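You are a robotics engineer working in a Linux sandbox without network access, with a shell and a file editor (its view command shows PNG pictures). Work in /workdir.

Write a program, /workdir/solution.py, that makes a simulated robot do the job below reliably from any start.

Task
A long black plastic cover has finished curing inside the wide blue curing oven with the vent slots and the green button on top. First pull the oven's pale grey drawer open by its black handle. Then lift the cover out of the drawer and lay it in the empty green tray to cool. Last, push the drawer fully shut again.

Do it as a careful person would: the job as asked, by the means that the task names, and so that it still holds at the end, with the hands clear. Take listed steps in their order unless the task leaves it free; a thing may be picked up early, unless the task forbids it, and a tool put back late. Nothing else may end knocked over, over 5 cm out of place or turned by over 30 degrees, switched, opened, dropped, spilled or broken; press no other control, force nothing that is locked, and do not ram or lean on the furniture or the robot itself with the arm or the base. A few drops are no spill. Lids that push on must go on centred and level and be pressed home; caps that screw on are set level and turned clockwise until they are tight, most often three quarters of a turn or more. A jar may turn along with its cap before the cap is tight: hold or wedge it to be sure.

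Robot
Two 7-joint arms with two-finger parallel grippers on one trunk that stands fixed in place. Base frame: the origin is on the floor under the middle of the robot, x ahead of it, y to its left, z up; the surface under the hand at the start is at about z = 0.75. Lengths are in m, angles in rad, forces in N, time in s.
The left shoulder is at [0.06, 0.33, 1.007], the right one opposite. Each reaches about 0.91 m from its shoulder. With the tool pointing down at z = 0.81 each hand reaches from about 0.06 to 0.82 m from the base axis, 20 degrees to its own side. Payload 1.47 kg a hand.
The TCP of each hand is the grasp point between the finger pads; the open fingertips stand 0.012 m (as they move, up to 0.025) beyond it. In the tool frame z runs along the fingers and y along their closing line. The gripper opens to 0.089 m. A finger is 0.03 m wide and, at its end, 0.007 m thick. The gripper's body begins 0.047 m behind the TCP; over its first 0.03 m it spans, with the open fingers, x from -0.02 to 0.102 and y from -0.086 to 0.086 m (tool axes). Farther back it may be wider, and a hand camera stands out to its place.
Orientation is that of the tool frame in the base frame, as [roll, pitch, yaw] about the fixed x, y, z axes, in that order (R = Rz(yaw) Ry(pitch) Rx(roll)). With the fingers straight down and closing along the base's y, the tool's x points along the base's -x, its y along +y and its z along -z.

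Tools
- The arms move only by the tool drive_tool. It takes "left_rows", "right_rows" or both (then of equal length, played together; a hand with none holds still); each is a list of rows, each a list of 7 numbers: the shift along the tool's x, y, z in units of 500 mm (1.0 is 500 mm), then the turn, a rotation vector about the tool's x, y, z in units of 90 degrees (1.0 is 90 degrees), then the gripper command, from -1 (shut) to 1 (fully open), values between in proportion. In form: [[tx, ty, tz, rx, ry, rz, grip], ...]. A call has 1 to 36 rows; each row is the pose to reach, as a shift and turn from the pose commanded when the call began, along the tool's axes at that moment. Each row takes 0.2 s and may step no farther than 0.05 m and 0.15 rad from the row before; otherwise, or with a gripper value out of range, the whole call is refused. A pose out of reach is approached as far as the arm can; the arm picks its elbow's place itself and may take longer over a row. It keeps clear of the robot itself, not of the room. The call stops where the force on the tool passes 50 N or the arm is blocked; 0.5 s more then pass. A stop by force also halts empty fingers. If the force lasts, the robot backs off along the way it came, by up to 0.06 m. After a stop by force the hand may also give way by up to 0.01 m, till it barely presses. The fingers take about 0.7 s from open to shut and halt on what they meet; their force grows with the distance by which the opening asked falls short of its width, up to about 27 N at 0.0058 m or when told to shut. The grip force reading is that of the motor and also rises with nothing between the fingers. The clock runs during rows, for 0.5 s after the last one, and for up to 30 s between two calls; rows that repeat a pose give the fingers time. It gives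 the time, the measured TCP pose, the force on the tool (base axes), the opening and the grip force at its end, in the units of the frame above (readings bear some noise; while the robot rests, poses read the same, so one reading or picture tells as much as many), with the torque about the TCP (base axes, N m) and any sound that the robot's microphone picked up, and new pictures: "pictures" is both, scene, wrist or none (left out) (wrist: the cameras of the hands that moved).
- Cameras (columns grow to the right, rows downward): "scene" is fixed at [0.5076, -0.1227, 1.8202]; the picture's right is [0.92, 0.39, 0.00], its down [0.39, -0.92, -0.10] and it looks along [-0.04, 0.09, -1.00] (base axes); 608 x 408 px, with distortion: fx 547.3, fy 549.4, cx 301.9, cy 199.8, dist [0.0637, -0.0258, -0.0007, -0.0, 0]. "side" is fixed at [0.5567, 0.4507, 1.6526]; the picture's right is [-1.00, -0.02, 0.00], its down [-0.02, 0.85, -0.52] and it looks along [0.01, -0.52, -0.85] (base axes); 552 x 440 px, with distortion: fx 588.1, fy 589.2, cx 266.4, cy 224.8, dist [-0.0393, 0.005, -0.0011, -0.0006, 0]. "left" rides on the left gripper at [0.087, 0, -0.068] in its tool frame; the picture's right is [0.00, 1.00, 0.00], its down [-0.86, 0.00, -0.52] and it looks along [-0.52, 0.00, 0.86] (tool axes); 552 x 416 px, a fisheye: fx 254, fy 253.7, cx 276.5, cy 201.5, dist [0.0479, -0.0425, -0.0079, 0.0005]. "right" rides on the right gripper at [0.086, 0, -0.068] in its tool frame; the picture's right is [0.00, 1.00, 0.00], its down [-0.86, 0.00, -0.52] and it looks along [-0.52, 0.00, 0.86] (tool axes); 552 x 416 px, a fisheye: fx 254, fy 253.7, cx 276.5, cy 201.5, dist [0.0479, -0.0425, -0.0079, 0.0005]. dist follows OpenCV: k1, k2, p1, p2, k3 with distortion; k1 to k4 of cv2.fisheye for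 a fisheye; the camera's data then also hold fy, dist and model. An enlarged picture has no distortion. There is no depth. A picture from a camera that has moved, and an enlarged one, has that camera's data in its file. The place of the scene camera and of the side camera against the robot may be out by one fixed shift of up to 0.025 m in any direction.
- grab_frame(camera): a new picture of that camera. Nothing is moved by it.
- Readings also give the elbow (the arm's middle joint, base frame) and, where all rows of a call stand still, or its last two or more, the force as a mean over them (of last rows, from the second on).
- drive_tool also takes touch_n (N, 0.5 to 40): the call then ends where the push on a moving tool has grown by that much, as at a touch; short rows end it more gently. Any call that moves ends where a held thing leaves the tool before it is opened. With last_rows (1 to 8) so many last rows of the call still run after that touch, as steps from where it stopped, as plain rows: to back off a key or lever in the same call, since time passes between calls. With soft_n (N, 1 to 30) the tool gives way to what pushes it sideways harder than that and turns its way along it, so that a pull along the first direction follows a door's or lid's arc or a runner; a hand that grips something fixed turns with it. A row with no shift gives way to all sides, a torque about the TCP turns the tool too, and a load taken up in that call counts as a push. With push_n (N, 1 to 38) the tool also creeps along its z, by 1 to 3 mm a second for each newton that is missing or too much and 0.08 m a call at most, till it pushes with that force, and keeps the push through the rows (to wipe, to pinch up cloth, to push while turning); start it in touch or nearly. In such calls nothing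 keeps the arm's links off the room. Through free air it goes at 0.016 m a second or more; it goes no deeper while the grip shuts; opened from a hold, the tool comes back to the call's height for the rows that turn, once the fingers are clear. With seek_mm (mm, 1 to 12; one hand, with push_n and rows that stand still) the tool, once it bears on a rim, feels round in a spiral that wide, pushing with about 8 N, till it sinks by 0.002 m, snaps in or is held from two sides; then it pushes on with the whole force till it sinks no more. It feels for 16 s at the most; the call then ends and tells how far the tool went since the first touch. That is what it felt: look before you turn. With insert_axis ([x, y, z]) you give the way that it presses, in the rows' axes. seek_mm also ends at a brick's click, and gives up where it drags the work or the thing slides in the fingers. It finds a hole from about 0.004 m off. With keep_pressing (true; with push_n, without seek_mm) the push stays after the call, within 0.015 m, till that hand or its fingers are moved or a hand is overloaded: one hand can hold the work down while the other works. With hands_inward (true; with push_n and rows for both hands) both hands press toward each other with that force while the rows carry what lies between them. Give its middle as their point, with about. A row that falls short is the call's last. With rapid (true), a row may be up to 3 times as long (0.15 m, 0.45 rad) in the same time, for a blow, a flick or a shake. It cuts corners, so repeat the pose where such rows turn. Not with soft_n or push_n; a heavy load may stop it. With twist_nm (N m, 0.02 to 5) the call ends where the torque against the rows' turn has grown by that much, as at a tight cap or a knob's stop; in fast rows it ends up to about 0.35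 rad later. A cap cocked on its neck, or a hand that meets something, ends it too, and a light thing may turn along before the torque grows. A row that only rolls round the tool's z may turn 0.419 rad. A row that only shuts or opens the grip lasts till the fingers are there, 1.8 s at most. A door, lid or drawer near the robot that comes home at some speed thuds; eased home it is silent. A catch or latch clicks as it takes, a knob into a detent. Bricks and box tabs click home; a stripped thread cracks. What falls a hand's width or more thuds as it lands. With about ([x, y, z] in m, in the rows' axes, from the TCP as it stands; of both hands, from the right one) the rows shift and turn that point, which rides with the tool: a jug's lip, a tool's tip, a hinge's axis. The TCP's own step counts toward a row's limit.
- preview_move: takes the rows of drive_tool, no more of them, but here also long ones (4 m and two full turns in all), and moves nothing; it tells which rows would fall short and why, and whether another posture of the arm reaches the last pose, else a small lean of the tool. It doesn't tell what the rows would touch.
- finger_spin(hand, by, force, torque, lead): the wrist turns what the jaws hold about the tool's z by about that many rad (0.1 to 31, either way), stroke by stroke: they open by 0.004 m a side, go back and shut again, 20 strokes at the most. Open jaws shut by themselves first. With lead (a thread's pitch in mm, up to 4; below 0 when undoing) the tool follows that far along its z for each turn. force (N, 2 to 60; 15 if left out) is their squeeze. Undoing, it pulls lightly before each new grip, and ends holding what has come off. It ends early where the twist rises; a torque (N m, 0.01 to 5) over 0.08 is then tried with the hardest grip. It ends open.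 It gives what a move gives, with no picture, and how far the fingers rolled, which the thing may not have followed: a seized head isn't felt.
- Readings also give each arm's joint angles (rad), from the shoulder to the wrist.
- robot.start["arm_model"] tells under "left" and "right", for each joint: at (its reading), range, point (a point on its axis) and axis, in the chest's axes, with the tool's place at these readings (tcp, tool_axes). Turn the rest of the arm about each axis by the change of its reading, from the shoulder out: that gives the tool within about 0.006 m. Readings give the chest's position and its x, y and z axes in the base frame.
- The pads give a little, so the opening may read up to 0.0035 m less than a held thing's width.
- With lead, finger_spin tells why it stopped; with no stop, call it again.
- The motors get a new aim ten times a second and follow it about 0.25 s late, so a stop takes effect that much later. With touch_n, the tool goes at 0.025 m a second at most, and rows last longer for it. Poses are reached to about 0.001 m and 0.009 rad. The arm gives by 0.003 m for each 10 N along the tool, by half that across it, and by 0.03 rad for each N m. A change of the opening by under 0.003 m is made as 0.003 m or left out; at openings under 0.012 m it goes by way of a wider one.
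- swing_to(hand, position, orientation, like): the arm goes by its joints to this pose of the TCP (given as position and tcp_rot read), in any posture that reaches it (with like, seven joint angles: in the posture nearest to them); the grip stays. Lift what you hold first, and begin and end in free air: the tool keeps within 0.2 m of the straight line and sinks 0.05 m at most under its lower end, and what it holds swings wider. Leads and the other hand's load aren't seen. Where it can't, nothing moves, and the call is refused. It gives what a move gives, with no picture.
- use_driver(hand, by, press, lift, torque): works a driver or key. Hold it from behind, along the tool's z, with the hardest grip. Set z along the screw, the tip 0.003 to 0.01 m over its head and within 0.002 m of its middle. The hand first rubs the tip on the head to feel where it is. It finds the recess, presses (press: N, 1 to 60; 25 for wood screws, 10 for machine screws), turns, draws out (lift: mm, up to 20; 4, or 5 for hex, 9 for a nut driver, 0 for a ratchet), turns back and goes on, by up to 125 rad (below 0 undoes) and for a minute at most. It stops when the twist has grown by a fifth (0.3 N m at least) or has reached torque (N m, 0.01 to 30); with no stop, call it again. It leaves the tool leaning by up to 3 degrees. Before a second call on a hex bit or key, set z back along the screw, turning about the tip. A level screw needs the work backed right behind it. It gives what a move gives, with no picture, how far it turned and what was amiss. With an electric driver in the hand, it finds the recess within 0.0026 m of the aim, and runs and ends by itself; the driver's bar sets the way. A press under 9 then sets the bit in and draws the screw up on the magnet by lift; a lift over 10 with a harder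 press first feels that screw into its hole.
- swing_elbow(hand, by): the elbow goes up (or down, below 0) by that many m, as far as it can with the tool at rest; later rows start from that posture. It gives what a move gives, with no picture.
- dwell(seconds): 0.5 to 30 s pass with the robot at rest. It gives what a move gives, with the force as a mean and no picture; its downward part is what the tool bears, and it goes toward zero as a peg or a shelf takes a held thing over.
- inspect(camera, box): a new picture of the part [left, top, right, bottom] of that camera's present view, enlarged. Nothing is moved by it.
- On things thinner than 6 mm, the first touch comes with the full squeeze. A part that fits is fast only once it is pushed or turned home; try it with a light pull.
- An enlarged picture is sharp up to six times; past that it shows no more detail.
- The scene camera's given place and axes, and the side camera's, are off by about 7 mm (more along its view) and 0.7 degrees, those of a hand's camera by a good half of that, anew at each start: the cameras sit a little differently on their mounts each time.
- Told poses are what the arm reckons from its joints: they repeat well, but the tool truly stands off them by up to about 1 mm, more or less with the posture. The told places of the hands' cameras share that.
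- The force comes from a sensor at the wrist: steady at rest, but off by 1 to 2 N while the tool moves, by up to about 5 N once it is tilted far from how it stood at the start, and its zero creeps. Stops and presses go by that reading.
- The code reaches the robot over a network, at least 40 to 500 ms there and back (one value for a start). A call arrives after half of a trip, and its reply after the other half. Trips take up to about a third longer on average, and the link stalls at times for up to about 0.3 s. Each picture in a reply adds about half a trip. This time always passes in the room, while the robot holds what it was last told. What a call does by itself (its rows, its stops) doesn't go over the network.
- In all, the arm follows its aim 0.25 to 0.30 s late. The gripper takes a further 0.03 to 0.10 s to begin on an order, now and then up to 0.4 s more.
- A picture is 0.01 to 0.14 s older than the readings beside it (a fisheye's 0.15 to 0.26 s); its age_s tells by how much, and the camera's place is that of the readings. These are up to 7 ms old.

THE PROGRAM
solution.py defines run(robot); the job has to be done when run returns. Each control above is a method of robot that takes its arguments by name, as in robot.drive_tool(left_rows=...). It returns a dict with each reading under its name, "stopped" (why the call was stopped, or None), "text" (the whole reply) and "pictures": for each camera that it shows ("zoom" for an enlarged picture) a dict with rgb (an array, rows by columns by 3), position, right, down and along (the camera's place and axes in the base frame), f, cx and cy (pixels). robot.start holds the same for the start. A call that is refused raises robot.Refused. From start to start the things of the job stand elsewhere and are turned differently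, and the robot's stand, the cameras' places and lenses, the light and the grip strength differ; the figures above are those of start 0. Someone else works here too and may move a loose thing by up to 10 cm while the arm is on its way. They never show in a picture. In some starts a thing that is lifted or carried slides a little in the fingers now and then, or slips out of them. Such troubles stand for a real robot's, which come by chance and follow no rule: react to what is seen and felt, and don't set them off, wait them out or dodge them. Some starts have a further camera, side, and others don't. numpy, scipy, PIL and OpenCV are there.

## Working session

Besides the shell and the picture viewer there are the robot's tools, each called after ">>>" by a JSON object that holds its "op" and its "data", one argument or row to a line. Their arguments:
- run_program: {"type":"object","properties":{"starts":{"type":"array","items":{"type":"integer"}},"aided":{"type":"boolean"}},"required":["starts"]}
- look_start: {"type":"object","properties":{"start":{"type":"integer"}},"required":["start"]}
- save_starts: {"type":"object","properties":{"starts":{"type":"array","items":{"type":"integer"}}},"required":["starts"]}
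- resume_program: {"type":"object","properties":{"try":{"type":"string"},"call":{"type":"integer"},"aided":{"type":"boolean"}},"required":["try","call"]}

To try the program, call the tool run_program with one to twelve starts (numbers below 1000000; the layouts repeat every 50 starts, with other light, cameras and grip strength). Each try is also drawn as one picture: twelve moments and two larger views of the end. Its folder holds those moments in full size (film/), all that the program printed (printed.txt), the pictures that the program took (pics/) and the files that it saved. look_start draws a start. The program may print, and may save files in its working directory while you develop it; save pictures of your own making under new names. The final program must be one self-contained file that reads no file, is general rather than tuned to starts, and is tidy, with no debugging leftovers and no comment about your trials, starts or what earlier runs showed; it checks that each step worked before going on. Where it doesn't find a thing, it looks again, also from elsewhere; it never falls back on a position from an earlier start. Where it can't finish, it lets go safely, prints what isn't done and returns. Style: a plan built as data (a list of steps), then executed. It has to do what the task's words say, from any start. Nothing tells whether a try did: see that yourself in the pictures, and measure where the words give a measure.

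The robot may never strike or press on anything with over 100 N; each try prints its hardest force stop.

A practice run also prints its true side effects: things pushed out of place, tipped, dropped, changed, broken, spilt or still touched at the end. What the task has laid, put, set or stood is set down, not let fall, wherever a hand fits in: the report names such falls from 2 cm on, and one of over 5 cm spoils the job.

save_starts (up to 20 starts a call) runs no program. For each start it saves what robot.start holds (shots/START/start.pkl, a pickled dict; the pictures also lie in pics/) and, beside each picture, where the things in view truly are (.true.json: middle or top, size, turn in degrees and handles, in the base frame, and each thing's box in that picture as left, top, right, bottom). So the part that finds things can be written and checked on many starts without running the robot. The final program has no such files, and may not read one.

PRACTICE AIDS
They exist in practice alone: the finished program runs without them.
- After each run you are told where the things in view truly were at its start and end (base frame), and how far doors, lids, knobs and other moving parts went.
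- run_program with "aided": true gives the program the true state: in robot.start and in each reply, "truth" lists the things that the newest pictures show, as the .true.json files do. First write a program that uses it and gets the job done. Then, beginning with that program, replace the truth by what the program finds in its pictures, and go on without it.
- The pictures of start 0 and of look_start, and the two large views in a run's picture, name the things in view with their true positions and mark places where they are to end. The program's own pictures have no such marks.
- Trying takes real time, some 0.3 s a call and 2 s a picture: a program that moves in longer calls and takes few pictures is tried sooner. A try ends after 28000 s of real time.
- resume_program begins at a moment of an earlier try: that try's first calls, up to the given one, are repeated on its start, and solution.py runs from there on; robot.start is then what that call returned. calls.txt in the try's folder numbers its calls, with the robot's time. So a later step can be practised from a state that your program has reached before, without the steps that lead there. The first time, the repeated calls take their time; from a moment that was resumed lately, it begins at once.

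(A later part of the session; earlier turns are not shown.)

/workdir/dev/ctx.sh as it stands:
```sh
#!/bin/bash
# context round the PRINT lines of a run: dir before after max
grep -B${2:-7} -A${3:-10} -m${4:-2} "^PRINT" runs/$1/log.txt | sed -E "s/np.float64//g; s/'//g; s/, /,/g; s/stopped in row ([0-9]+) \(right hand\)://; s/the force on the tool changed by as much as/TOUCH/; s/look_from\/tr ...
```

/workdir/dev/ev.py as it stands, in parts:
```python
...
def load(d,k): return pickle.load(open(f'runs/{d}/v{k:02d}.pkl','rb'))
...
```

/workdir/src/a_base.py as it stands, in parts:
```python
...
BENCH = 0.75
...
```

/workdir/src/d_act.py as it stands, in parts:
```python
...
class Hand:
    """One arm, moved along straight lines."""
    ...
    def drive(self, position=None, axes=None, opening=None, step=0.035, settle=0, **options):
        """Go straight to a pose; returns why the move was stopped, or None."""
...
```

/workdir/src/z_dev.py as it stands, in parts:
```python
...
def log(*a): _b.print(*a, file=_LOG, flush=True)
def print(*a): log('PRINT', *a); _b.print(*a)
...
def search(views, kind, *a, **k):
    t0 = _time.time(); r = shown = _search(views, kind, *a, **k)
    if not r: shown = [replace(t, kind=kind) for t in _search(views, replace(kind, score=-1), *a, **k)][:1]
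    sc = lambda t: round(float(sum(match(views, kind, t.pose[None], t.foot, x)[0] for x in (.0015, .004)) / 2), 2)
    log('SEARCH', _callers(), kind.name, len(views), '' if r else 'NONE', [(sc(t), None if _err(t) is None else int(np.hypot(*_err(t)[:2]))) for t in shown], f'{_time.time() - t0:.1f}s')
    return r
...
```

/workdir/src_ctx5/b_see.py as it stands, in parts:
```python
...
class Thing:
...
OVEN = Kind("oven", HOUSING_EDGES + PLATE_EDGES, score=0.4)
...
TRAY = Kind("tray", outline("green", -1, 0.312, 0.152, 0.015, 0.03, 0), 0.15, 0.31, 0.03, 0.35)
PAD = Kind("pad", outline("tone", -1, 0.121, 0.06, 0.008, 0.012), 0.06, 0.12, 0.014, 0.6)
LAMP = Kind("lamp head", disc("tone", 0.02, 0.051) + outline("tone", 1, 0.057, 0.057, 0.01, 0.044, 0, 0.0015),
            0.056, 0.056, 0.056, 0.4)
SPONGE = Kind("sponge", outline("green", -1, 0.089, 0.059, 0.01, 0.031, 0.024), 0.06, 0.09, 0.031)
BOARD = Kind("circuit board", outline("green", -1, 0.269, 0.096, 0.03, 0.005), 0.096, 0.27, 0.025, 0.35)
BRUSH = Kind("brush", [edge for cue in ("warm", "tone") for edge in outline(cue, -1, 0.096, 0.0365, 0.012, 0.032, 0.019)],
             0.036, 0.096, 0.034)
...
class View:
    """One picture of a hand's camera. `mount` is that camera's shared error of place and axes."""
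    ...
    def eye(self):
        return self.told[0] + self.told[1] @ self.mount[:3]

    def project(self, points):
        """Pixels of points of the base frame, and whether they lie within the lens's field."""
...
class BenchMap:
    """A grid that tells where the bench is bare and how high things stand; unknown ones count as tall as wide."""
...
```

```bash
cd /workdir; sed -i 's/| cut -c1/| sed -E "s\/ q \\[[^]]*\\]\/\/" | cut -c1/' dev/ctx.sh; W=210 dev/ctx.sh 026_start114 9 16 1; echo; W=210 dev/ctx.sh 026_start124 9 4 2; grep -n "50 N\|passed" runs/026_start124/log.txt | cut -c1-250
```

```text
  35 69.4 relocate/take/move [0.6538,0.1056,0.8854] F [0.2,0.3,-0.5] w 0.0785   
  36 71.2 relocate/take/move [0.6574,0.108,0.8258] F [0.3,0.2,-0.4] w 0.0785   
  37 74.1 relocate/take/feel [0.6575,0.1088,0.7762] F [0.4,0.2,-0.3] w 0.0785   
  38 76.0 relocate/take/move [0.6572,0.1087,0.7763] F [0.9,0.5,-0.2] w 0.06   
ROUTE pad [[0.657,0.1],[0.657,0.123],[0.637,0.123]] 0.012
  39 77.4 relocate/carry/move [0.6573,0.1091,0.7882] F [0.3,0.4,-1.7] w 0.06   
  40 78.7 relocate/carry/move [0.657,0.1313,0.7881] F [0.5,0.2,-1.7] w 0.06   
  41 79.7 relocate/carry/move [0.6377,0.1321,0.7882] F [0.1,-0.1,-0.7] w 0.06   
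  42 80.8 relocate/set_down/feel [0.6386,0.1319,0.7909] F [0.1,-0.1,1.3] w 0.0   the held thing left the tool; the commanded  
PRINT set the pad aside: the thing slipped out of the fingers
  43 82.5 let_go [0.6386,0.1319,0.7909] F [-0.4,0.4,0.6] w 0.0   
  44 85.2 let_go [0.6326,0.1272,0.9184] F [0.7,0.3,-0.8] w 0.0   
  45 87.5 relocate/find_again/look_down/move [0.6684,-0.0271,0.9815] F [0.5,0.3,-0.7] w 0.0883   
VIEW 10 call 46 relocate/find_again/look_down/look_from/view right
  47 90.3 relocate/find_again/look_down/move [0.548,0.0928,0.9803] F [0.2,0.4,-0.6] w 0.0883   
VIEW 11 call 48 relocate/find_again/look_down/look_from/view right
  49 92.7 relocate/find_again/look_down/move [0.6391,0.0727,0.9793] F [0.6,0.5,-0.9] w 0.0883   
VIEW 12 call 50 relocate/find_again/look_down/look_from/view right
SEARCH relocate/find_again/sight pad 3  [(0.87,0)] 0.8s
FIT [(pad,[0.6293,0.1245,0.0009],[0.3,-0.5,0.1])] []
GRIP None None 1.5s
PRINT set the pad aside: no clear grip on the pad is in reach
  51 97.3 let_go [0.639,0.0727,0.9792] F [0.3,0.1,-0.6] w 0.0883   
  52 98.3 let_go [0.639,0.0727,0.9792] F [0.4,0.2,-0.7] w 0.0883   
PRINT Not done: set the pad aside
  53 100.6 open_drawer/travel/move [0.7576,-0.0217,0.9502] F [-0.9,1.6,-0.2] w 0.0283   

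  36 64.4 relocate/take/move [0.6552,0.1085,0.8264] F [0.6,0.3,-0.1] w 0.0749   
  37 67.3 relocate/take/feel [0.6546,0.1076,0.7756] F [0.6,0.0,-0.6] w 0.0749   
  38 68.8 relocate/take/move [0.6549,0.1077,0.7762] F [0.9,-0.1,-0.3] w 0.0601   
ROUTE pad [[0.655,0.099],[0.646,0.109],[0.637,0.12]] 0.012
  39 69.9 relocate/carry/move [0.6546,0.108,0.7874] F [0.6,-0.3,-1.7] w 0.0601   
  40 70.7 relocate/carry/move [0.6463,0.1185,0.7887] F [0.9,0.7,-1.5] w 0.0601   
  41 71.6 relocate/carry/move [0.6367,0.1296,0.7898] F [0.5,0.1,-0.1] w 0.0603   
  42 72.7 relocate/set_down/feel [0.6358,0.1306,0.7911] F [-1.0,0.3,3.4] w 0.038   the held thing left the tool; the commanded  
  43 73.9 relocate/set_down/feel [0.636,0.1295,0.7909] F [-0.4,-0.3,1.4] w 0.0   TOUCH  
PRINT set the pad aside: the thing slipped out of the fingers
  44 75.4 let_go [0.6362,0.1299,0.791] F [0.3,-0.3,0.0] w 0.0   
  45 77.9 let_go [0.6336,0.127,0.9195] F [0.0,0.1,-0.6] w 0.0   
  46 79.9 relocate/find_again/look_down/move [0.6649,-0.0292,0.9803] F [0.4,0.5,-0.5] w 0.0889   
VIEW 10 call 47 relocate/find_again/look_down/look_from/view right
--
VIEW 23 call 111 relocate/take/look_from/view right
SEARCH relocate/take/sight pad 1  [(0.91,0)] 0.1s
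FIT [(pad,[0.6368,0.1206,-0.0114],[-0.2,-0.4,0.3])] []
  112 201.0 relocate/take/move [0.6377,0.1298,0.8857] F [0.5,-0.2,-0.2] w 0.0757   [stops so far: 1,the hardest at 50 N]
  113 202.5 relocate/take/move [0.6388,0.1294,0.8259] F [0.5,0.2,-0.6] w 0.0757   [stops so far: 1,the hardest at 50 N]
  114 205.1 relocate/take/feel [0.6389,0.1301,0.7765] F [0.6,0.1,-0.2] w 0.0757   [stops so far: 1,the hardest at 50 N]
  115 206.8 relocate/take/move [0.6385,0.13,0.7763] F [-0.4,-0.6,0.2] w 0.0601   [stops so far: 1,the hardest at 50 N]
ROUTE pad [[0.638,0.121],[0.646,0.11],[0.653,0.099]] 0.012
  116 208.1 relocate/carry/move [0.6386,0.1298,0.7885] F [-0.5,-0.2,0.0] w 0.0512   the held thing left the tool; the commanded  [stops so far: 1,the hardest at 50 N]
PRINT put the pad back:  the held thing left the tool; the commanded pose is now the measured one
  117 209.6 let_go [0.6385,0.1298,0.7886] F [-0.3,-0.1,0.0] w 0.0507   [stops so far: 1,the hardest at 50 N]
  118 210.7 let_go/feel [0.6385,0.1298,0.7886] F [0.1,0.2,0.1] w 0.0507   TOUCH  [stops so far: 1,the hardest at 50 N]
  119 212.2 let_go [0.6386,0.1298,0.7886] F [0.0,0.2,-0.4] w 0.0608   [stops so far: 1,the hardest at 50 N]
  120 214.7 let_go [0.6318,0.1254,0.9197] F [0.5,-0.4,-1.0] w 0.0608   [stops so far: 1,the hardest at 50 N]
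149:  104 185.5 shut_drawer/feel [0.8164, -0.0182, 0.8361] F [-2.3, 0.4, 0.2] w 0.0 q [0.504, 1.045]  stopped in row 36 (right hand): the force on the tool passed its limit at 5 ['heard: click', 'stops so far: 1, the hardest at 50 N']
150:  105 187.2 shut_drawer/move [0.7768, -0.0182, 0.8861] F [0.2, 0.1, 0.1] w 0.0 q [0.571, 0.819]   ['stops so far: 1, the hardest at 50 N']
151:  106 188.8 shut_drawer/look_at_drawer/look_from/travel/rise/move [0.7774, -0.0184, 0.9186] F [0.2, -0.2, 0.1] w 0.0 q [0.545, 0.766]   ['stops so far: 1, the hardest at 50 N']
152:  107 193.5 shut_drawer/look_at_drawer/look_from/travel/move [0.7125, -0.02, 0.9207] F [0.8, -0.3, -0.1] w 0.0884 q [0.311, 0.593]   ['stops so far: 1, the hardest at 50 N']
157:  109 198.3 relocate/take/look_from/travel/move [0.624, 0.1297, 0.92] F [0.6, -0.1, -0.6] w 0.0884 q [0.464, 0.92]   ['stops so far: 1, the hardest at 50 N']
158:  110 199.6 relocate/take/look_from/travel/move [0.6229, 0.1302, 0.886] F [0.3, -0.3, -0.3] w 0.0884 q [0.454, 0.929]   ['stops so far: 1, the hardest at 50 N']
162:  112 201.0 relocate/take/move [0.6377, 0.1298, 0.8857] F [0.5, -0.2, -0.2] w 0.0757 q [0.468, 1.011]   ['stops so far: 1, the hardest at 50 N']
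163:  113 202.5 relocate/take/move [0.6388, 0.1294, 0.8259] F [0.5, 0.2, -0.6] w 0.0757 q [0.457, 1.065]   ['stops so far: 1, the hardest at 50 N']
164:  114 205.1 relocate/take/feel [0.6389, 0.1301, 0.7765] F [0.6, 0.1, -0.2] w 0.0757 q [0.459, 1.126]   ['stops so far: 1, the hardest at 50 N']
165:  115 206.8 relocate/take/move [0.6385, 0.13, 0.7763] F [-0.4, -0.6, 0.2] w 0.0601 q [0.454, 1.122]   ['stops so far: 1, the hardest at 50 N']
167:  116 208.1 relocate/carry/move [0.6386, 0.1298, 0.7885] F [-0.5, -0.2, 0.0] w 0.0512 q [0.457, 1.112]  stopped in row 2 (right hand): the held thing left the tool; the commanded  ['stops so far: 1, the hardest at 50 N']
169:  117 209.6 let_go [0.6385, 0.1298, 0.7886] F [-0.3, -0.1, 0.0] w 0.0507 q [0.457, 1.112]   ['stops so far: 1, the hardest at 50 N']
170:  118 210.7 let_go/feel [0.6385, 0.1298, 0.7886] F [0.1, 0.2, 0.1] w 0.0507 q [0.457, 1.112]  stopped in row 3 (right hand): the force on the tool changed by as much as  ['stops so far: 1, the hardest at 50 N']
171:  119 212.2 let_go [0.6386, 0.1298, 0.7886] F [0.0, 0.2, -0.4] w 0.0608 q [0.457, 1.112]   ['stops so far: 1, the hardest at 50 N']
172:  120 214.7 let_go [0.6318, 0.1254, 0.9197] F [0.5, -0.4, -1.0] w 0.0608 q [0.459, 0.956]   ['stops so far: 1, the hardest at 50 N']
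173:  121 216.8 relocate/find_again/look_down/look_from/travel/move [0.6687, -0.0302, 0.98] F [0.7, -0.1, 0.0] w 0.0889 q [0.101, 0.679]   ['stops so far: 1, the hardest at 50 N']
175:  123 219.0 relocate/find_again/look_down/look_from/travel/move [0.5486, 0.091, 0.9798] F [0.2, -0.2, -0.1] w 0.0889 q [0.26, 0.473]   ['stops so far: 1, the hardest at 50 N']
177:  125 220.9 relocate/find_again/look_down/look_from/travel/move [0.6384, 0.0708, 0.98] F [0.2, 0.2, -0.4] w 0.0889 q [0.279, 0.752]   ['stops so far: 1, the hardest at 50 N']
182:  127 224.5 relocate/take/look_from/travel/move [0.6229, 0.1271, 0.9503] F [0.6, -0.1, -0.4] w 0.0889 q [0.459, 0.923]   ['stops so far: 1, the hardest at 50 N']
183:  128 226.8 relocate/take/look_from/travel/move [0.6256, 0.1294, 0.8859] F [0.6, -0.1, -0.3] w 0.0889 q [0.443, 0.946]   ['stops so far: 1, the hardest at 50 N']
187:  130 228.1 relocate/take/move [0.6382, 0.1268, 0.8851] F [0.0, 0.0, -0.1] w 0.0749 q [0.454, 1.016]   ['stops so far: 1, the hardest at 50 N']
188:  131 229.6 relocate/take/move [0.6419, 0.1297, 0.826] F [0.5, -0.2, 0.0] w 0.0749 q [0.452, 1.077]   ['stops so far: 1, the hardest at 50 N']
189:  132 232.4 relocate/take/feel [0.6428, 0.1298, 0.7766] F [0.4, -0.4, -0.1] w 0.0749 q [0.454, 1.15]   ['stops so far: 1, the hardest at 50 N']
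190:  133 234.1 relocate/take/move [0.6426, 0.1299, 0.7769] F [1.1, 0.4, -0.4] w 0.0601 q [0.447, 1.145]   ['stops so far: 1, the hardest at 50 N']
192:  134 235.2 relocate/carry/move [0.6426, 0.1298, 0.7872] F [0.3, -0.2, -1.3] w 0.0601 q [0.454, 1.143]   ['stops so far: 1, the hardest at 50 N']
193:  135 236.2 relocate/carry/move [0.6479, 0.1193, 0.7886] F [0.7, 0.5, -1.3] w 0.0601 q [0.433, 1.127]   ['stops so far: 1, the hardest at 50 N']
194:  136 237.2 relocate/carry/move [0.6524, 0.1091, 0.7878] F [0.4, 0.0, -1.8] w 0.0601 q [0.41, 1.11]   ['stops so far: 1, the hardest at 50 N']
195:  137 238.8 relocate/set_down/feel [0.6535, 0.1076, 0.777] F [0.2, -0.2, -1.4] w 0.0601 q [0.41, 1.129]  stopped in row 4 (right hand): the force on the tool changed by as much as  ['stops so far: 1, the hardest at 50 N']
196:  138 240.2 relocate/set_down/move [0.6533, 0.1078, 0.777] F [0.4, -0.3, -0.4] w 0.0684 q [0.412, 1.129]   ['stops so far: 1, the hardest at 50 N']
197:  139 242.5 relocate/set_down/move [0.6535, 0.108, 0.8852] F [0.5, -0.3, -0.4] w 0.0684 q [0.422, 1.023]   ['stops so far: 1, the hardest at 50 N']
198:  140 244.2 relocate/move [0.654, 0.1083, 0.8861] F [0.3, -0.4, -0.4] w 0.0889 q [0.424, 1.025]   ['stops so far: 1, the hardest at 50 N']
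203:  142 246.3 relocate/take/look_from/travel/rise/move [0.647, 0.1034, 0.9188] F [0.7, -0.3, -0.2] w 0.0889 q [0.415, 0.965]   ['stops so far: 1, the hardest at 50 N']
204:  143 248.4 relocate/take/look_from/travel/move [0.5548, 0.13, 0.9204] F [0.3, -0.3, -0.1] w 0.0889 q [0.597, 0.82]   ['stops so far: 1, the hardest at 50 N']
205:  144 250.4 relocate/take/look_from/travel/move [0.5523, 0.1315, 0.8867] F [0.5, -0.4, 0.0] w 0.0889 q [0.597, 0.843]   ['stops so far: 1, the hardest at 50 N']
209:  146 251.9 relocate/take/move [0.5684, 0.1304, 0.8868] F [0.6, -0.6, -0.2] w 0.0541 q [0.593, 0.89]   ['stops so far: 1, the hardest at 50 N']
210:  147 253.5 relocate/take/move [0.5679, 0.1301, 0.8256] F [0.5, 0.1, 0.0] w 0.0541 q [0.586, 0.939]   ['stops so far: 1, the hardest at 50 N']
211:  148 256.2 relocate/take/feel [0.5691, 0.1302, 0.7759] F [0.3, -0.4, 0.0] w 0.0541 q [0.588, 1.007]   ['stops so far: 1, the hardest at 50 N']
212:  149 257.7 relocate/take/move [0.5689, 0.1303, 0.7761] F [0.1, -0.3, -0.1] w 0.0356 q [0.588, 1.007]   ['stops so far: 1, the hardest at 50 N']
214:  150 258.7 relocate/carry/move [0.5685, 0.1312, 0.7883] F [0.8, -0.2, -0.4] w 0.0356 q [0.59, 0.993]   ['stops so far: 1, the hardest at 50 N']
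215:  151 259.6 relocate/carry/move [0.5782, 0.1292, 0.7883] F [0.4, -0.1, -1.0] w 0.0356 q [0.588, 1.023]   ['stops so far: 1, the hardest at 50 N']
216:  152 260.5 relocate/carry/move [0.5864, 0.1292, 0.7879] F [0.5, -0.3, -0.9] w 0.0356 q [0.597, 1.056]   ['stops so far: 1, the hardest at 50 N']
217:  153 262.0 relocate/set_down/feel [0.5872, 0.1296, 0.7763] F [0.7, -0.1, -0.2] w 0.0356 q [0.592, 1.08]  stopped in row 5 (right hand): the force on the tool changed by as much as  ['stops so far: 1, the hardest at 50 N']
218:  154 263.5 relocate/set_down/move [0.5872, 0.1295, 0.7764] F [0.4, -0.5, -0.5] w 0.0445 q [0.592, 1.08]   ['stops so far: 1, the hardest at 50 N']
219:  155 265.8 relocate/set_down/move [0.5876, 0.1295, 0.8857] F [0.3, 0.3, -0.6] w 0.0445 q [0.607, 0.991]   ['stops so far: 1, the hardest at 50 N']
220:  156 267.4 relocate/move [0.5878, 0.1295, 0.886] F [0.5, -0.3, -0.4] w 0.0889 q [0.607, 0.991]   ['stops so far: 1, the hardest at 50 N']
224:  158 269.1 withdraw/travel/rise/move [0.5811, 0.1239, 0.9198] F [0.5, -0.2, -0.4] w 0.0889 q [0.602, 0.932]   ['stops so far: 1, the hardest at 50 N']
225:  159 273.0 withdraw/travel/move [0.4516, -0.3004, 1.0291] F [0.5, 0.2, -0.2] w 0.0889 q [0.03, -0.29]   ['stops so far: 1, the hardest at 50 N']
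```

```bash
cd /workdir; cat > dev/pads.py <<'E'
import re,sys,glob
for d in sys.argv[1:]:
    L=open(d+'/log.txt').read().split('\n'); out=[]
    for i,l in enumerate(L):
        if l.startswith('ROUTE pad'):
            g=[x for x in L[:i] if x.startswith('GRIP')][-1]
            lean=re.search(r'lean=([-\d.]+)',g).group(1); sp=re.search(r'spot=\(0, ([-\d.]+)',g).group(1)
            z=re.search(r'\[[\d.]+, [-\d.]+, ([\d.]+)\]',L[i-1]).group(1)
            res='ok'
            for x in L[i+1:i+9]:
                if x.startswith('PRINT'): res='SLIP'; break
                if x.startswith(('VIEW','GRIP')): break
            out.append(f'lean {lean} s {sp} z {z} {res}')
    if out: print(d[5:],' | '.join(out))
E
python3 dev/pads.py runs/02[0-6]_*; sed -n 145,149p runs/026_start124/log.txt | cut -c1-200
```

```text
023_start51 lean 30 s -0.015 z 0.7774 ok | lean 30 s -0.015 z 0.777 ok
023_start55 lean 5 s 0 z 0.7762 ok | lean 10 s 0 z 0.7756 ok
023_start64 lean 15 s 0 z 0.7763 ok | lean 15 s 0 z 0.7762 ok
023_start67 lean 10 s 0 z 0.7751 ok | lean 10 s 0 z 0.7768 ok
023_start68 lean 20 s 0 z 0.7778 ok | lean 15 s 0 z 0.7762 ok
023_start71 lean 15 s 0 z 0.7765 ok | lean 15 s 0 z 0.7761 ok
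023_start74 lean 15 s 0 z 0.7763 ok | lean 15 s 0 z 0.7765 ok
FIT [('drawer', [0.6449, -0.0205, 0.0007], [0.9, -0.5, 0.0])] []
  101 175.0 shut_drawer/travel/move [0.6329, -0.019, 0.9199] F [0.6, -0.4, -0.1] w 0.0 q [1.03, 0.414]   
  102 176.5 shut_drawer/travel/move [0.6323, -0.0202, 0.8759] F [0.1, -0.5, -0.1] w 0.0 q [1.101, 0.534]   
  103 177.7 shut_drawer/move [0.6464, -0.0197, 0.837] F [0.1, -0.2, 0.1] w 0.0 q [1.073, 0.667]   
  104 185.5 shut_drawer/feel [0.8164, -0.0182, 0.8361] F [-2.3, 0.4, 0.2] w 0.0 q [0.504, 1.045]  stopped in row 36 (right hand): the force on the tool passed its limit at 5 ['heard: click', 'stops soTraceback (most recent call last):
  File "/workdir/dev/pads.py", line 3, in <module>
    L=open(d+'/log.txt').read().split('\n'); out=[]
      ~~~~^^^^^^^^^^^^^^
FileNotFoundError: [Errno 2] No such file or directory: 'runs/024_start57/log.txt'
```

```bash
cd /workdir; python3 dev/pads.py runs/02[56]_* | cut -c1-220; grep -h "shut_drawer/feel" runs/02[356]_*/log.txt | sed -E "s/, /,/g; s/shut_drawer.feel//; s/ w 0.0//; s/q \[[^]]*\]//; s/\(right hand\): the force on the tool//" | cut -c1-125
```

```text
025_start75 lean 15 s 0 z 0.7768 ok | lean 15 s 0 z 0.7767 ok
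026_start101 lean 30 s -0.015 z 0.7782 ok | lean 30 s -0.015 z 0.7775 ok
026_start105 lean 5 s 0 z 0.7745 ok | lean 5 s 0 z 0.7742 ok
026_start106 lean 10 s 0 z 0.7757 ok | lean 10 s 0 z 0.7751 SLIP | lean 10 s 0 z 0.7754 SLIP | lean 15 s 0 z 0.7764 ok
026_start114 lean 15 s 0 z 0.7763 SLIP
026_start117 lean 15 s 0 z 0.776 ok | lean 10 s 0 z 0.7755 ok
026_start118 lean 20 s 0 z 0.7769 ok | lean 15 s -0.015 z 0.7762 ok
026_start121 lean 15 s 0 z 0.7757 SLIP | lean 15 s 0 z 0.7776 ok | lean 15 s 0 z 0.7772 ok
026_start122 lean 25 s -0.015 z 0.7772 ok | lean 30 s -0.015 z 0.7786 ok
026_start123 lean 20 s 0 z 0.7773 ok | lean 20 s -0.015 z 0.7771 ok
026_start124 lean 15 s 0 z 0.7762 SLIP | lean 20 s 0 z 0.7777 ok | lean 15 s 0 z 0.7763 SLIP | lean 15 s 0 z 0.7769 ok
026_start126 lean 20 s -0.015 z 0.7771 ok | lean 20 s -0.015 z 0.7773 ok
026_start129 lean 5 s 0 z 0.7734 ok | lean 5 s 0 z 0.7748 ok
  64 136.2  [0.8673,-0.0204,0.835] F [-5.7,-0.7,-1.5]  ['right hand out of reach,approached as far as the arm can: row 36 (ro
  65 137.0  [0.8673,-0.0204,0.8351] F [-10.6,-2.1,-0.7]  ['right hand out of reach,approached as far as the arm can: row 1 (r
  114 209.5  [0.817,-0.0237,0.8356] F [-7.0,-3.1,1.0]  ['heard: click']
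  115 210.6  [0.8173,-0.0235,0.8365] F [-3.0,-1.0,1.5] stopped in row 2  changed by as much as  
  115 210.3  [0.7675,-0.0208,0.8369] F [-9.6,-2.0,2.5]  ['heard: click']
  116 211.5  [0.7674,-0.0208,0.837] F [-4.3,-0.9,2.2] stopped in row 2  changed by as much as  
  83 166.9  [0.8173,-0.0184,0.8367] F [-2.3,-0.8,0.8] stopped in row 36  changed by as much as ['heard: click']
  52 107.0  [0.8145,-0.1189,0.8364] F [0.2,0.1,-0.2]  ['heard: click']
  53 108.3  [0.8174,-0.1191,0.8362] F [-1.0,0.1,0.6] stopped in row 3  changed by as much as  
  115 218.9  [0.8157,-0.0703,0.8354] F [0.0,0.0,0.7]  ['heard: click']
  116 220.3  [0.8172,-0.0695,0.8368] F [0.0,-0.1,0.6] stopped in row 3  changed by as much as  
  114 202.7  [0.816,-0.0212,0.8366] F [-0.3,-1.0,0.8]  ['heard: click']
  115 203.9  [0.8172,-0.0207,0.8368] F [-0.7,-0.7,0.9] stopped in row 3  changed by as much as  
  116 218.1  [0.7671,-0.0183,0.8367] F [-1.3,-0.3,0.1] stopped in row 36  changed by as much as ['heard: click']
  83 195.9  [0.817,-0.0221,0.8358] F [-1.1,-0.8,0.8] stopped in row 36  changed by as much as ['heard: click']
  140 230.4  [0.8171,-0.071,0.8362] F [-1.6,-0.7,1.0] stopped in row 36  changed by as much as ['heard: click']
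  62 146.5  [0.8118,-0.072,0.8361] F [0.1,0.5,0.1]    
  63 148.1  [0.8176,-0.0713,0.8359] F [-2.9,-0.3,1.6]   stopped in row 4  changed by as much as  ['heard: click']
  59 119.0  [0.761,-0.0713,0.835] F [-0.6,0.1,0.1]    
  60 120.4  [0.7672,-0.0719,0.8354] F [-0.4,0.5,0.1]   stopped in row 4  changed by as much as  ['heard: click']
  58 132.8  [0.7656,-0.0708,0.8366] F [0.5,-0.1,0.5]    ['heard: click']
  59 134.2  [0.7675,-0.0707,0.8368] F [0.4,-0.1,0.3]   stopped in row 3  changed by as much as  
  58 127.2  [0.8656,-0.1199,0.8356] F [-0.7,-0.2,0.0]    ['heard: click']
  59 128.3  [0.8669,-0.1193,0.8367] F [-2.0,-0.4,0.9]   stopped in row 3  changed by as much as  
  119 212.1  [0.8172,-0.0695,0.838] F [-0.9,-0.2,1.0]   stopped in row 36  changed by as much as ['heard: click']
  55 131.9  [0.815,-0.0212,0.8363] F [-0.1,-0.5,-0.9]    ['heard: click']
  56 133.4  [0.8174,-0.0209,0.8365] F [-0.1,-0.4,-0.8]   stopped in row 3  changed by as much as  
  120 206.9  [0.8157,-0.0216,0.8366] F [-0.4,1.1,-1.0]    ['heard: click']
  121 208.1  [0.8169,-0.0215,0.8353] F [-0.9,0.8,-0.2]   stopped in row 3  changed by as much as  
  114 192.6  [0.7672,-0.0198,0.8359] F [-3.2,-0.5,0.7]   stopped in row 36  changed by as much as ['heard: click']
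  121 206.5  [0.817,-0.1188,0.8363] F [-0.5,-0.3,0.1]   stopped in row 36  changed by as much as ['heard: click']
  92 197.4  [0.8169,-0.0211,0.8357] F [-1.9,1.6,0.3]   stopped in row 36  changed by as much as ['heard: click']
  122 241.4  [0.8173,-0.0707,0.8364] F [-0.1,-0.1,-0.5]   stopped in row 36  changed by as much as ['heard: click']
  114 207.0  [0.8143,-0.0215,0.8357] F [-2.1,-0.5,0.2]    ['heard: click']
  115 208.3  [0.8171,-0.0217,0.8354] F [-3.4,-0.7,0.7]   stopped in row 3  changed by as much as  
  163 276.2  [0.7666,-0.0209,0.8377] F [-0.7,-0.6,1.7]   stopped in row 36  changed by as much as ['heard: click']
  120 212.7  [0.8679,-0.1208,0.8362] F [-1.7,0.7,1.3]   stopped in row 35  changed by as much as ['heard: click']
  119 257.2  [0.8666,-0.123,0.8359] F [0.2,-0.1,0.6]    ['heard: click']
  120 258.8  [0.8677,-0.1224,0.8352] F [-1.6,-0.4,1.4]   stopped in row 3  changed by as much as  
  104 185.5  [0.8164,-0.0182,0.8361] F [-2.3,0.4,0.2]   stopped in row 36  passed its limit at 5 ['heard: click','stops so fa
  120 212.6  [0.8175,-0.0701,0.8367] F [-0.2,0.0,0.2]   stopped in row 35  changed by as much as ['heard: click']
  138 232.3  [0.767,-0.07,0.8376] F [-1.5,-0.6,1.1]   stopped in row 36  changed by as much as ['heard: click']
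```

```bash
cd /workdir; cat src/a_base.py src/b_see.py src/c_plan.py src/d_act.py > solution.py; cat >> solution.py <<'E'

def run(robot):
    hand = Hand(robot, "right"); hand.opening = 0
    ims = []
    def shot():
        a = robot.inspect(camera="right", box=[130, 200, 430, 380])["pictures"]["zoom"]["rgb"]
        L = robot.grab_frame(camera="left")["pictures"]["left"]
        v = View({**hand.reply, "pictures": {"left": L}}, "left", np.zeros(6))
        u = v.project(hand.position - 0.02 * Z)[0]
        b = robot.inspect(camera="left", box=[int(u[0] - 50), int(u[1] - 30), int(u[0] + 50), int(u[1] + 30)])["pictures"]["zoom"]["rgb"]
        ims.append(np.hstack([cv2.resize(a, (600, 360)), cv2.resize(b, (600, 360))]))
        print(hand.position, hand.width, hand.reply["right_ft_force"], hand.reply["right_gripper_force"], hand.reply["stopped"])
    shot()
    p = hand.position
    hand.drive(p + 0.012 * Z, step=0.01); shot()
    hand.drive(settle=10); shot()
    cv2.imwrite("m.png", np.vstack(ims)[..., ::-1])
E
```

```text
(no output)
```

>>> {"op": "resume_program", "data": {
  "try": "026_start124",
  "call": 115,
  "aided": true
}}

```text
start 124: the program ran to its end; ended at 212 s after 11 calls; force stops 1, the hardest at 50 N; side effects: alcohol dish is still touched; picture: runs/027_start124/film.png
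truly, at the start (base frame, m): curing box drawer middle [0.888, -0.02, 0.784], slid to 0.0 (shut 0.0, open 0.17); black yoke cover middle [0.951, 0.03, 0.78], turned 73.0 degrees; green pass tray top [0.398, 0.15, 0.754], turned 0.0 degrees; driver board middle [0.43, -0.14, 0.762], turned -88.0 degrees; green pass tray middle [0.398, 0.15, 0.765], turned 0.0 degrees; board brush middle [0.588, 0.13, 0.767], turned -90.0 degrees; lamp head middle [0.608, -0.1, 0.778], turned -82.0 degrees; lamp head middle [0.618, -0.175, 0.778], turned -100.0 degrees; sponge middle [0.583, 0.005, 0.765]; white-dot hub bearing middle [0.69, 0.315, 0.775], slid to 0.0 (shut 0.0, open 0.007); alcohol pad middle [0.654, 0.1, 0.757], turned -90.0 degrees; white-dot spindle hub middle [0.69, 0.315, 0.761], turned -90.0 degrees; white spacer middle [0.728, 0.262, 0.768], turned -90.0 degrees; yellow-dot hub bearing middle [0.695, 0.375, 0.775], slid to 0.0 (shut 0.0, open 0.007); yellow-dot spindle hub middle [0.695, 0.375, 0.761], turned -90.0 degrees; white spacer middle [0.749, 0.299, 0.768], turned -90.0 degrees
truly, at the end (base frame, m): curing box drawer middle [0.888, -0.02, 0.784], slid to -0.0 (shut 0.0, open 0.17); black yoke cover middle [0.399, 0.149, 0.765], turned 91.0 degrees; green pass tray top [0.398, 0.15, 0.754], turned 0.0 degrees; alcohol pad middle [0.639, 0.121, 0.757], turned -91.0 degrees; board brush middle [0.568, 0.131, 0.767], turned -90.0 degrees; sponge middle [0.583, 0.005, 0.765]; white spacer middle [0.728, 0.262, 0.768], turned -90.0 degrees; white-dot hub bearing middle [0.69, 0.315, 0.775], slid to 0.0 (shut 0.0, open 0.007); white-dot spindle hub middle [0.69, 0.315, 0.761], turned -90.0 degrees; lid middle [0.815, 0.215, 0.791], turned -90.0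 degrees; parts tub middle [0.815, 0.215, 0.771], turned -90.0 degrees; white spacer middle [0.749, 0.299, 0.768], turned -90.0 degrees; lamp head middle [0.608, -0.1, 0.778], turned -82.0 degrees; white spacer middle [0.737, 0.341, 0.768], turned -90.0 degrees; green pass tray middle [0.398, 0.15, 0.765], turned 0.0 degrees; yellow-dot hub bearing middle [0.695, 0.375, 0.775], slid to 0.0 (shut 0.0, open 0.007)
truly, parts that move: curing box drawer slides from 0 (shut) to 170 (open) mm: 0 at the start, 0 to 159.4 on the way, -0 at the end; white-dot hub bearing slides from 0 (shut) to 7 (open) mm: 0 at the start, 0 to 0 on the way, 0 at the end; yellow-dot hub bearing slides from 0 (shut) to 7 (open) mm: 0 at the start, 0 to 0 on the way, 0 at the end; red-dot hub bearing slides from 0 (shut) to 7 (open) mm: 0 at the start, 0 to 0 on the way, 0 at the end; curing box start button slides from 0 (shut) to 4 (open) mm: -0 at the start, -0 to -0 on the way, -0 at the end; press ram slides from 0 (shut) to 50 (open) mm: 0 at the start, 0 to 0 on the way, 0 at the end; press lever turns from 0 (shut) to 110 (open) degrees: -0 at the start, -0 to -0 on the way, -0 at the end
[0.6386 0.1299 0.7762] 0.0601 [-0.4, -0.6, 0.2] 27.3 None
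[0.6382 0.1297 0.7878] 0.052 [0.1, -0.2, -0.2] 26.8 stopped in row 2 (right hand): the held thing left the tool; the commanded pose is now the measured one
[0.6382 0.1297 0.7878] 0.052 [0.5, 0.2, -0.4] 27.0 None
```

View /workdir/runs/027_start124/m.png

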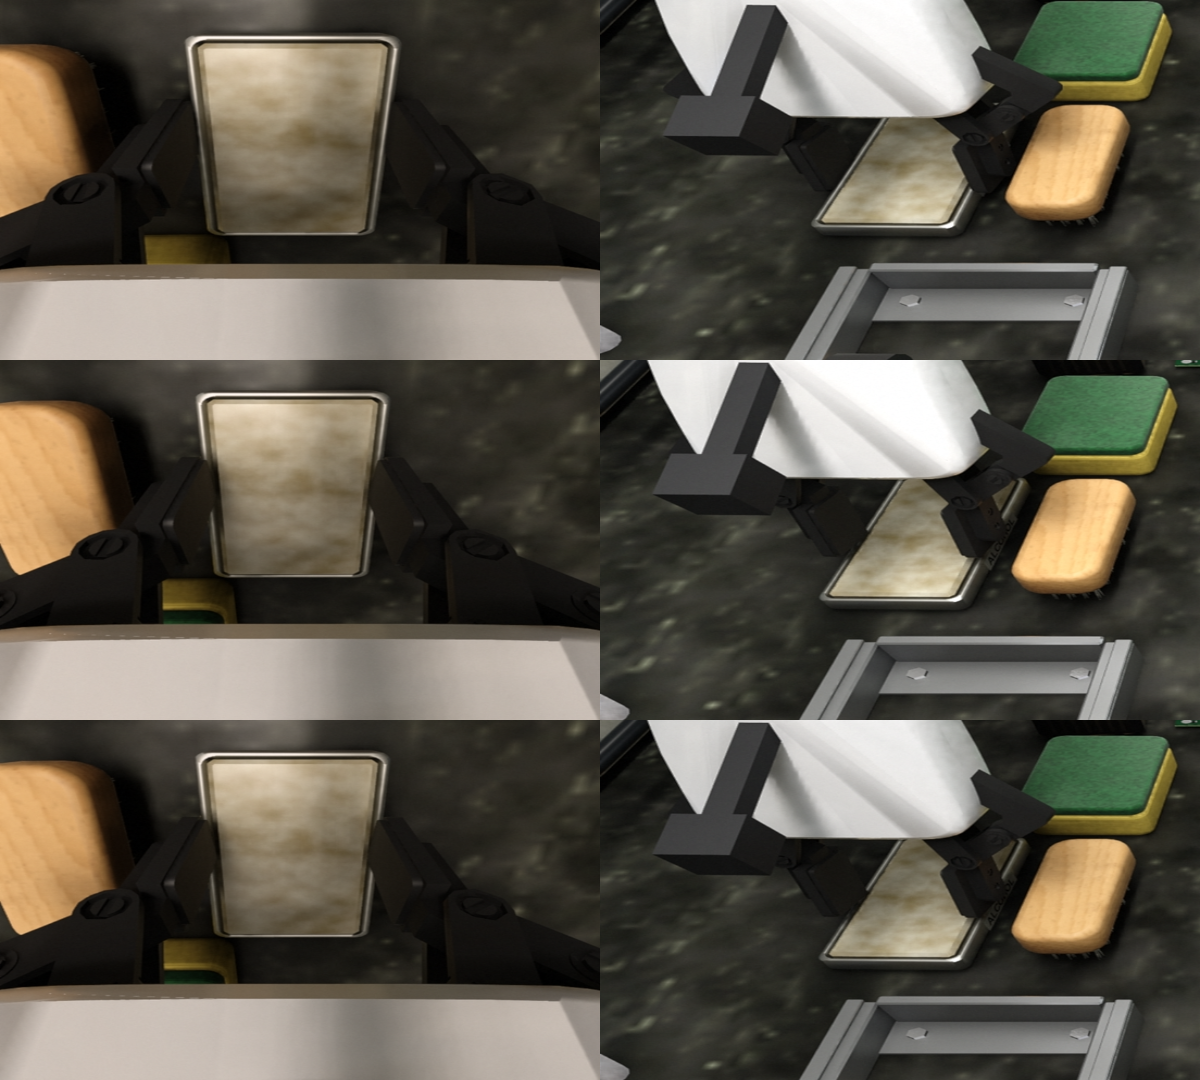

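```bash
cd /workdir; for d in 121 129; do grep -B13 -A0 "^PRINT set the lamp" runs/026_start$d/log.txt | grep -v "take/move\|VIEW" | sed -E "s/, /,/g; s/ q \[[^]]*\]//; s/relocate\///; s/stopped in row.*/STOP/" | cut -c1-130;  grep -A10 "^PRINT set the lamp" runs/026_start$d/log.txt | grep "^FIT\|^SEARCH" | cut -c1-150; done
```

```text
ROUTE lamp head [[0.616,-0.1],[0.701,-0.1],[0.701,-0.232]] 0.012
  79 134.2 carry/move [0.6156,-0.0964,0.8083] F [0.1,-0.1,-1.2] w 0.056   
  80 135.8 carry/move [0.7009,-0.0984,0.8089] F [0.1,-0.1,-0.9] w 0.056   
  81 137.9 carry/move [0.7018,-0.2284,0.8104] F [1.1,0.3,1.8] w 0.056   
  82 139.1 set_down/feel [0.7018,-0.2287,0.8106] F [0.0,0.0,1.5] w 0.056  STOP
  83 140.4 set_down/feel [0.7017,-0.2288,0.8106] F [0.4,0.2,1.0] w 0.056  STOP
  84 141.9 set_down/move [0.7017,-0.2288,0.8106] F [0.1,0.0,-0.1] w 0.0644   
  85 144.0 set_down/move [0.7014,-0.2282,0.9057] F [0.0,0.0,-0.2] w 0.0644   
  86 145.7 move [0.7015,-0.2283,0.9058] F [0.1,-0.1,-0.1] w 0.0889   
SEARCH sight lamp head 1  [(0.68,2)] 0.3s
FIT [('lamp head',[0.7006,-0.2145,-0.0017],[-0.4,1.5,-0.1])] []
PRINT set the lamp head aside: the lamp head is not where it was put
SEARCH relocate/find_again/sight lamp head 3  [(0.53, 1), (0.56, 2)] 2.5s
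FIT [('lamp head', [0.7002, -0.2149, -0.0029], [-0.8, 1.1, -0.2])] []
ROUTE lamp head [[0.616,-0.149],[0.701,-0.149],[0.701,-0.282]] 0.012
  54 89.7 carry/move [0.6159,-0.1465,0.8087] F [0.2,0.2,-1.3] w 0.056   
  55 91.3 carry/move [0.7014,-0.146,0.8077] F [0.3,0.0,-0.9] w 0.056   
  56 93.4 carry/move [0.7013,-0.2778,0.8105] F [0.0,0.6,1.4] w 0.056   
  57 94.6 set_down/feel [0.7013,-0.278,0.8105] F [-0.3,0.1,1.2] w 0.056  STOP
  58 95.8 set_down/feel [0.7012,-0.2779,0.8104] F [-0.9,0.0,0.8] w 0.056  STOP
  59 97.3 set_down/move [0.7012,-0.2779,0.8104] F [0.1,0.2,0.0] w 0.0644   
  60 99.3 set_down/move [0.7009,-0.2786,0.9063] F [0.1,-0.4,-0.1] w 0.0644   
  61 101.0 move [0.701,-0.2787,0.9063] F [0.1,-0.3,-0.1] w 0.0888   
SEARCH sight lamp head 1  [(0.62,2)] 0.2s
FIT [('lamp head',[0.7014,-0.264,-0.0024],[0.4,1.0,-0.1])] []
PRINT set the lamp head aside: the lamp head is not where it was put
SEARCH relocate/find_again/sight lamp head 3  [(0.61, 0), (0.61, 1)] 1.2s
FIT [('lamp head', [0.7009, -0.2644, -0.0039], [-0.1, 0.6, -0.2])] []
```

```bash
cd /workdir; grep -n "^VIEW" runs/026_start121/log.txt | sed -n 13,20p | cut -c1-90; grep "^GRIP" runs/026_start121/log.txt | sed -n 4,5p | sed "s/np.float64//g" | cut -c1-170;  python3 - <<'E'
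import pickle,cv2,numpy as np,re
L=open('/workdir/runs/026_start121/log.txt').read().split('\n')
i=[k for k,l in enumerate(L) if l.startswith('PRINT set the lamp')][0]
n=int([l for l in L[:i] if l.startswith('VIEW')][-1].split()[1])
ims=[pickle.load(open(f'/workdir/runs/026_start121/v{k:02d}.pkl','rb'))['pictures']['right']['rgb'] for k in (n,n+1)]
cv2.imwrite('/workdir/pics/m.png',np.hstack(ims)[...,::-1])
E
```

```text
77:VIEW 12 call 55 relocate/find_again/look_down/look_from/view right
83:VIEW 13 call 58 relocate/take/look_from/view right
99:VIEW 14 call 71 relocate/view right
105:VIEW 15 call 74 relocate/take/look_from/view right
121:VIEW 16 call 87 relocate/view right
128:VIEW 17 call 91 relocate/find_again/look_down/look_from/view right
130:VIEW 18 call 93 relocate/find_again/look_down/look_from/view right
132:VIEW 19 call 95 relocate/find_again/look_down/look_from/view right
GRIP Grip(spot=(0, 0), width=0.056, opening=0.071, depth=0.024, lean=5, cant=0.0, bias=0.0014999999999999996, heading=0.0) (0.522, 0.0112) 0.2s
GRIP Grip(spot=(0, 0), width=0.056, opening=0.071, depth=0.024, lean=5, cant=0.0, bias=0.0014999999999999996, heading=0.0) (0.574, 0.0101) 0.4s
```

View /workdir/pics/m.png

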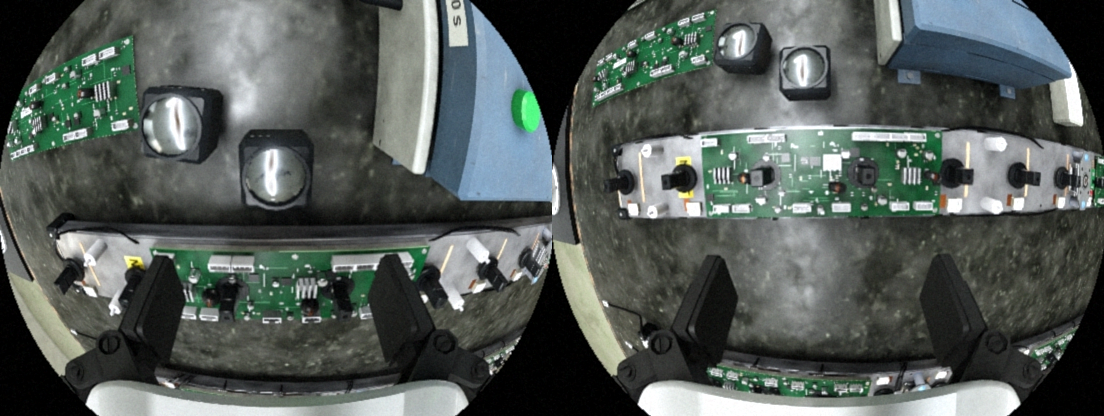

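```bash
cd /workdir; cat > dev/ortho.py <<'E'
import sys,pickle,cv2,numpy as np
sys.path.insert(0,'/workdir')
src=''.join(open(f'/workdir/src/{n}.py').read() for n in ('a_base','b_see','c_plan','d_act')); exec(src)
import re
d=sys.argv[1]; L=open(f'/workdir/runs/{d}/log.txt').read().split('\n')
fit=[l for l in L if l.startswith("FIT [('oven'") and 'tray' in l][0]
things,mount=eval(fit[4:].replace('] [[','], [[')); mount=np.array(mount[0])/1e3
K={k.name:k for k in (OVEN,TRAY,PAD,LAMP,SPONGE,BOARD,BRUSH)}
things=[Thing(K[n],np.array(p)) for n,p,_ in things]
ids=[int(l.split()[1]) for l in L if l.startswith('VIEW') and 'survey' in l and 'look_down' in l]
R=[pickle.load(open(f'/workdir/runs/{d}/v{k:02d}.pkl','rb')) for k in ids]
views=[View(r,'right',mount) for r in R]
b=BenchMap(views,things[1:],things[0])
pts=np.dstack([b.cells,np.full(b.cells.shape[:2],BENCH)]); ims=[]
for v,r in list(zip(views,R))[:2]:
    px=v.project(pts)[0].astype(np.float32)
    im=cv2.remap(r['pictures']['right']['rgb'],px[...,0],px[...,1],cv2.INTER_LINEAR)
    im=(255*(im/255.)**0.6).astype(np.uint8)
    im=cv2.resize(im,None,fx=3,fy=3)
    c=cv2.resize((b.clutter>0).astype(np.uint8),None,fx=3,fy=3,interpolation=cv2.INTER_NEAREST)
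    im[cv2.morphologyEx(c,cv2.MORPH_GRADIENT,np.ones((2,2)))>0]=(255,0,0)
    ims.append(im[480:1020,200:800])
cv2.imwrite('/workdir/pics/m.png',np.hstack(ims)[...,::-1]); print('origin',b.origin+(0.32,0.1333),'px=0.667mm rows=x cols=y', [v.eye.round(3) for v in views[:2]])
E
python3 dev/ortho.py 026_start121
```

```text
origin [ 0.4529 -0.3869] px=0.667mm rows=x cols=y [array([ 0.614, -0.168,  1.071]), array([ 0.415, -0.111,  1.071])]
```

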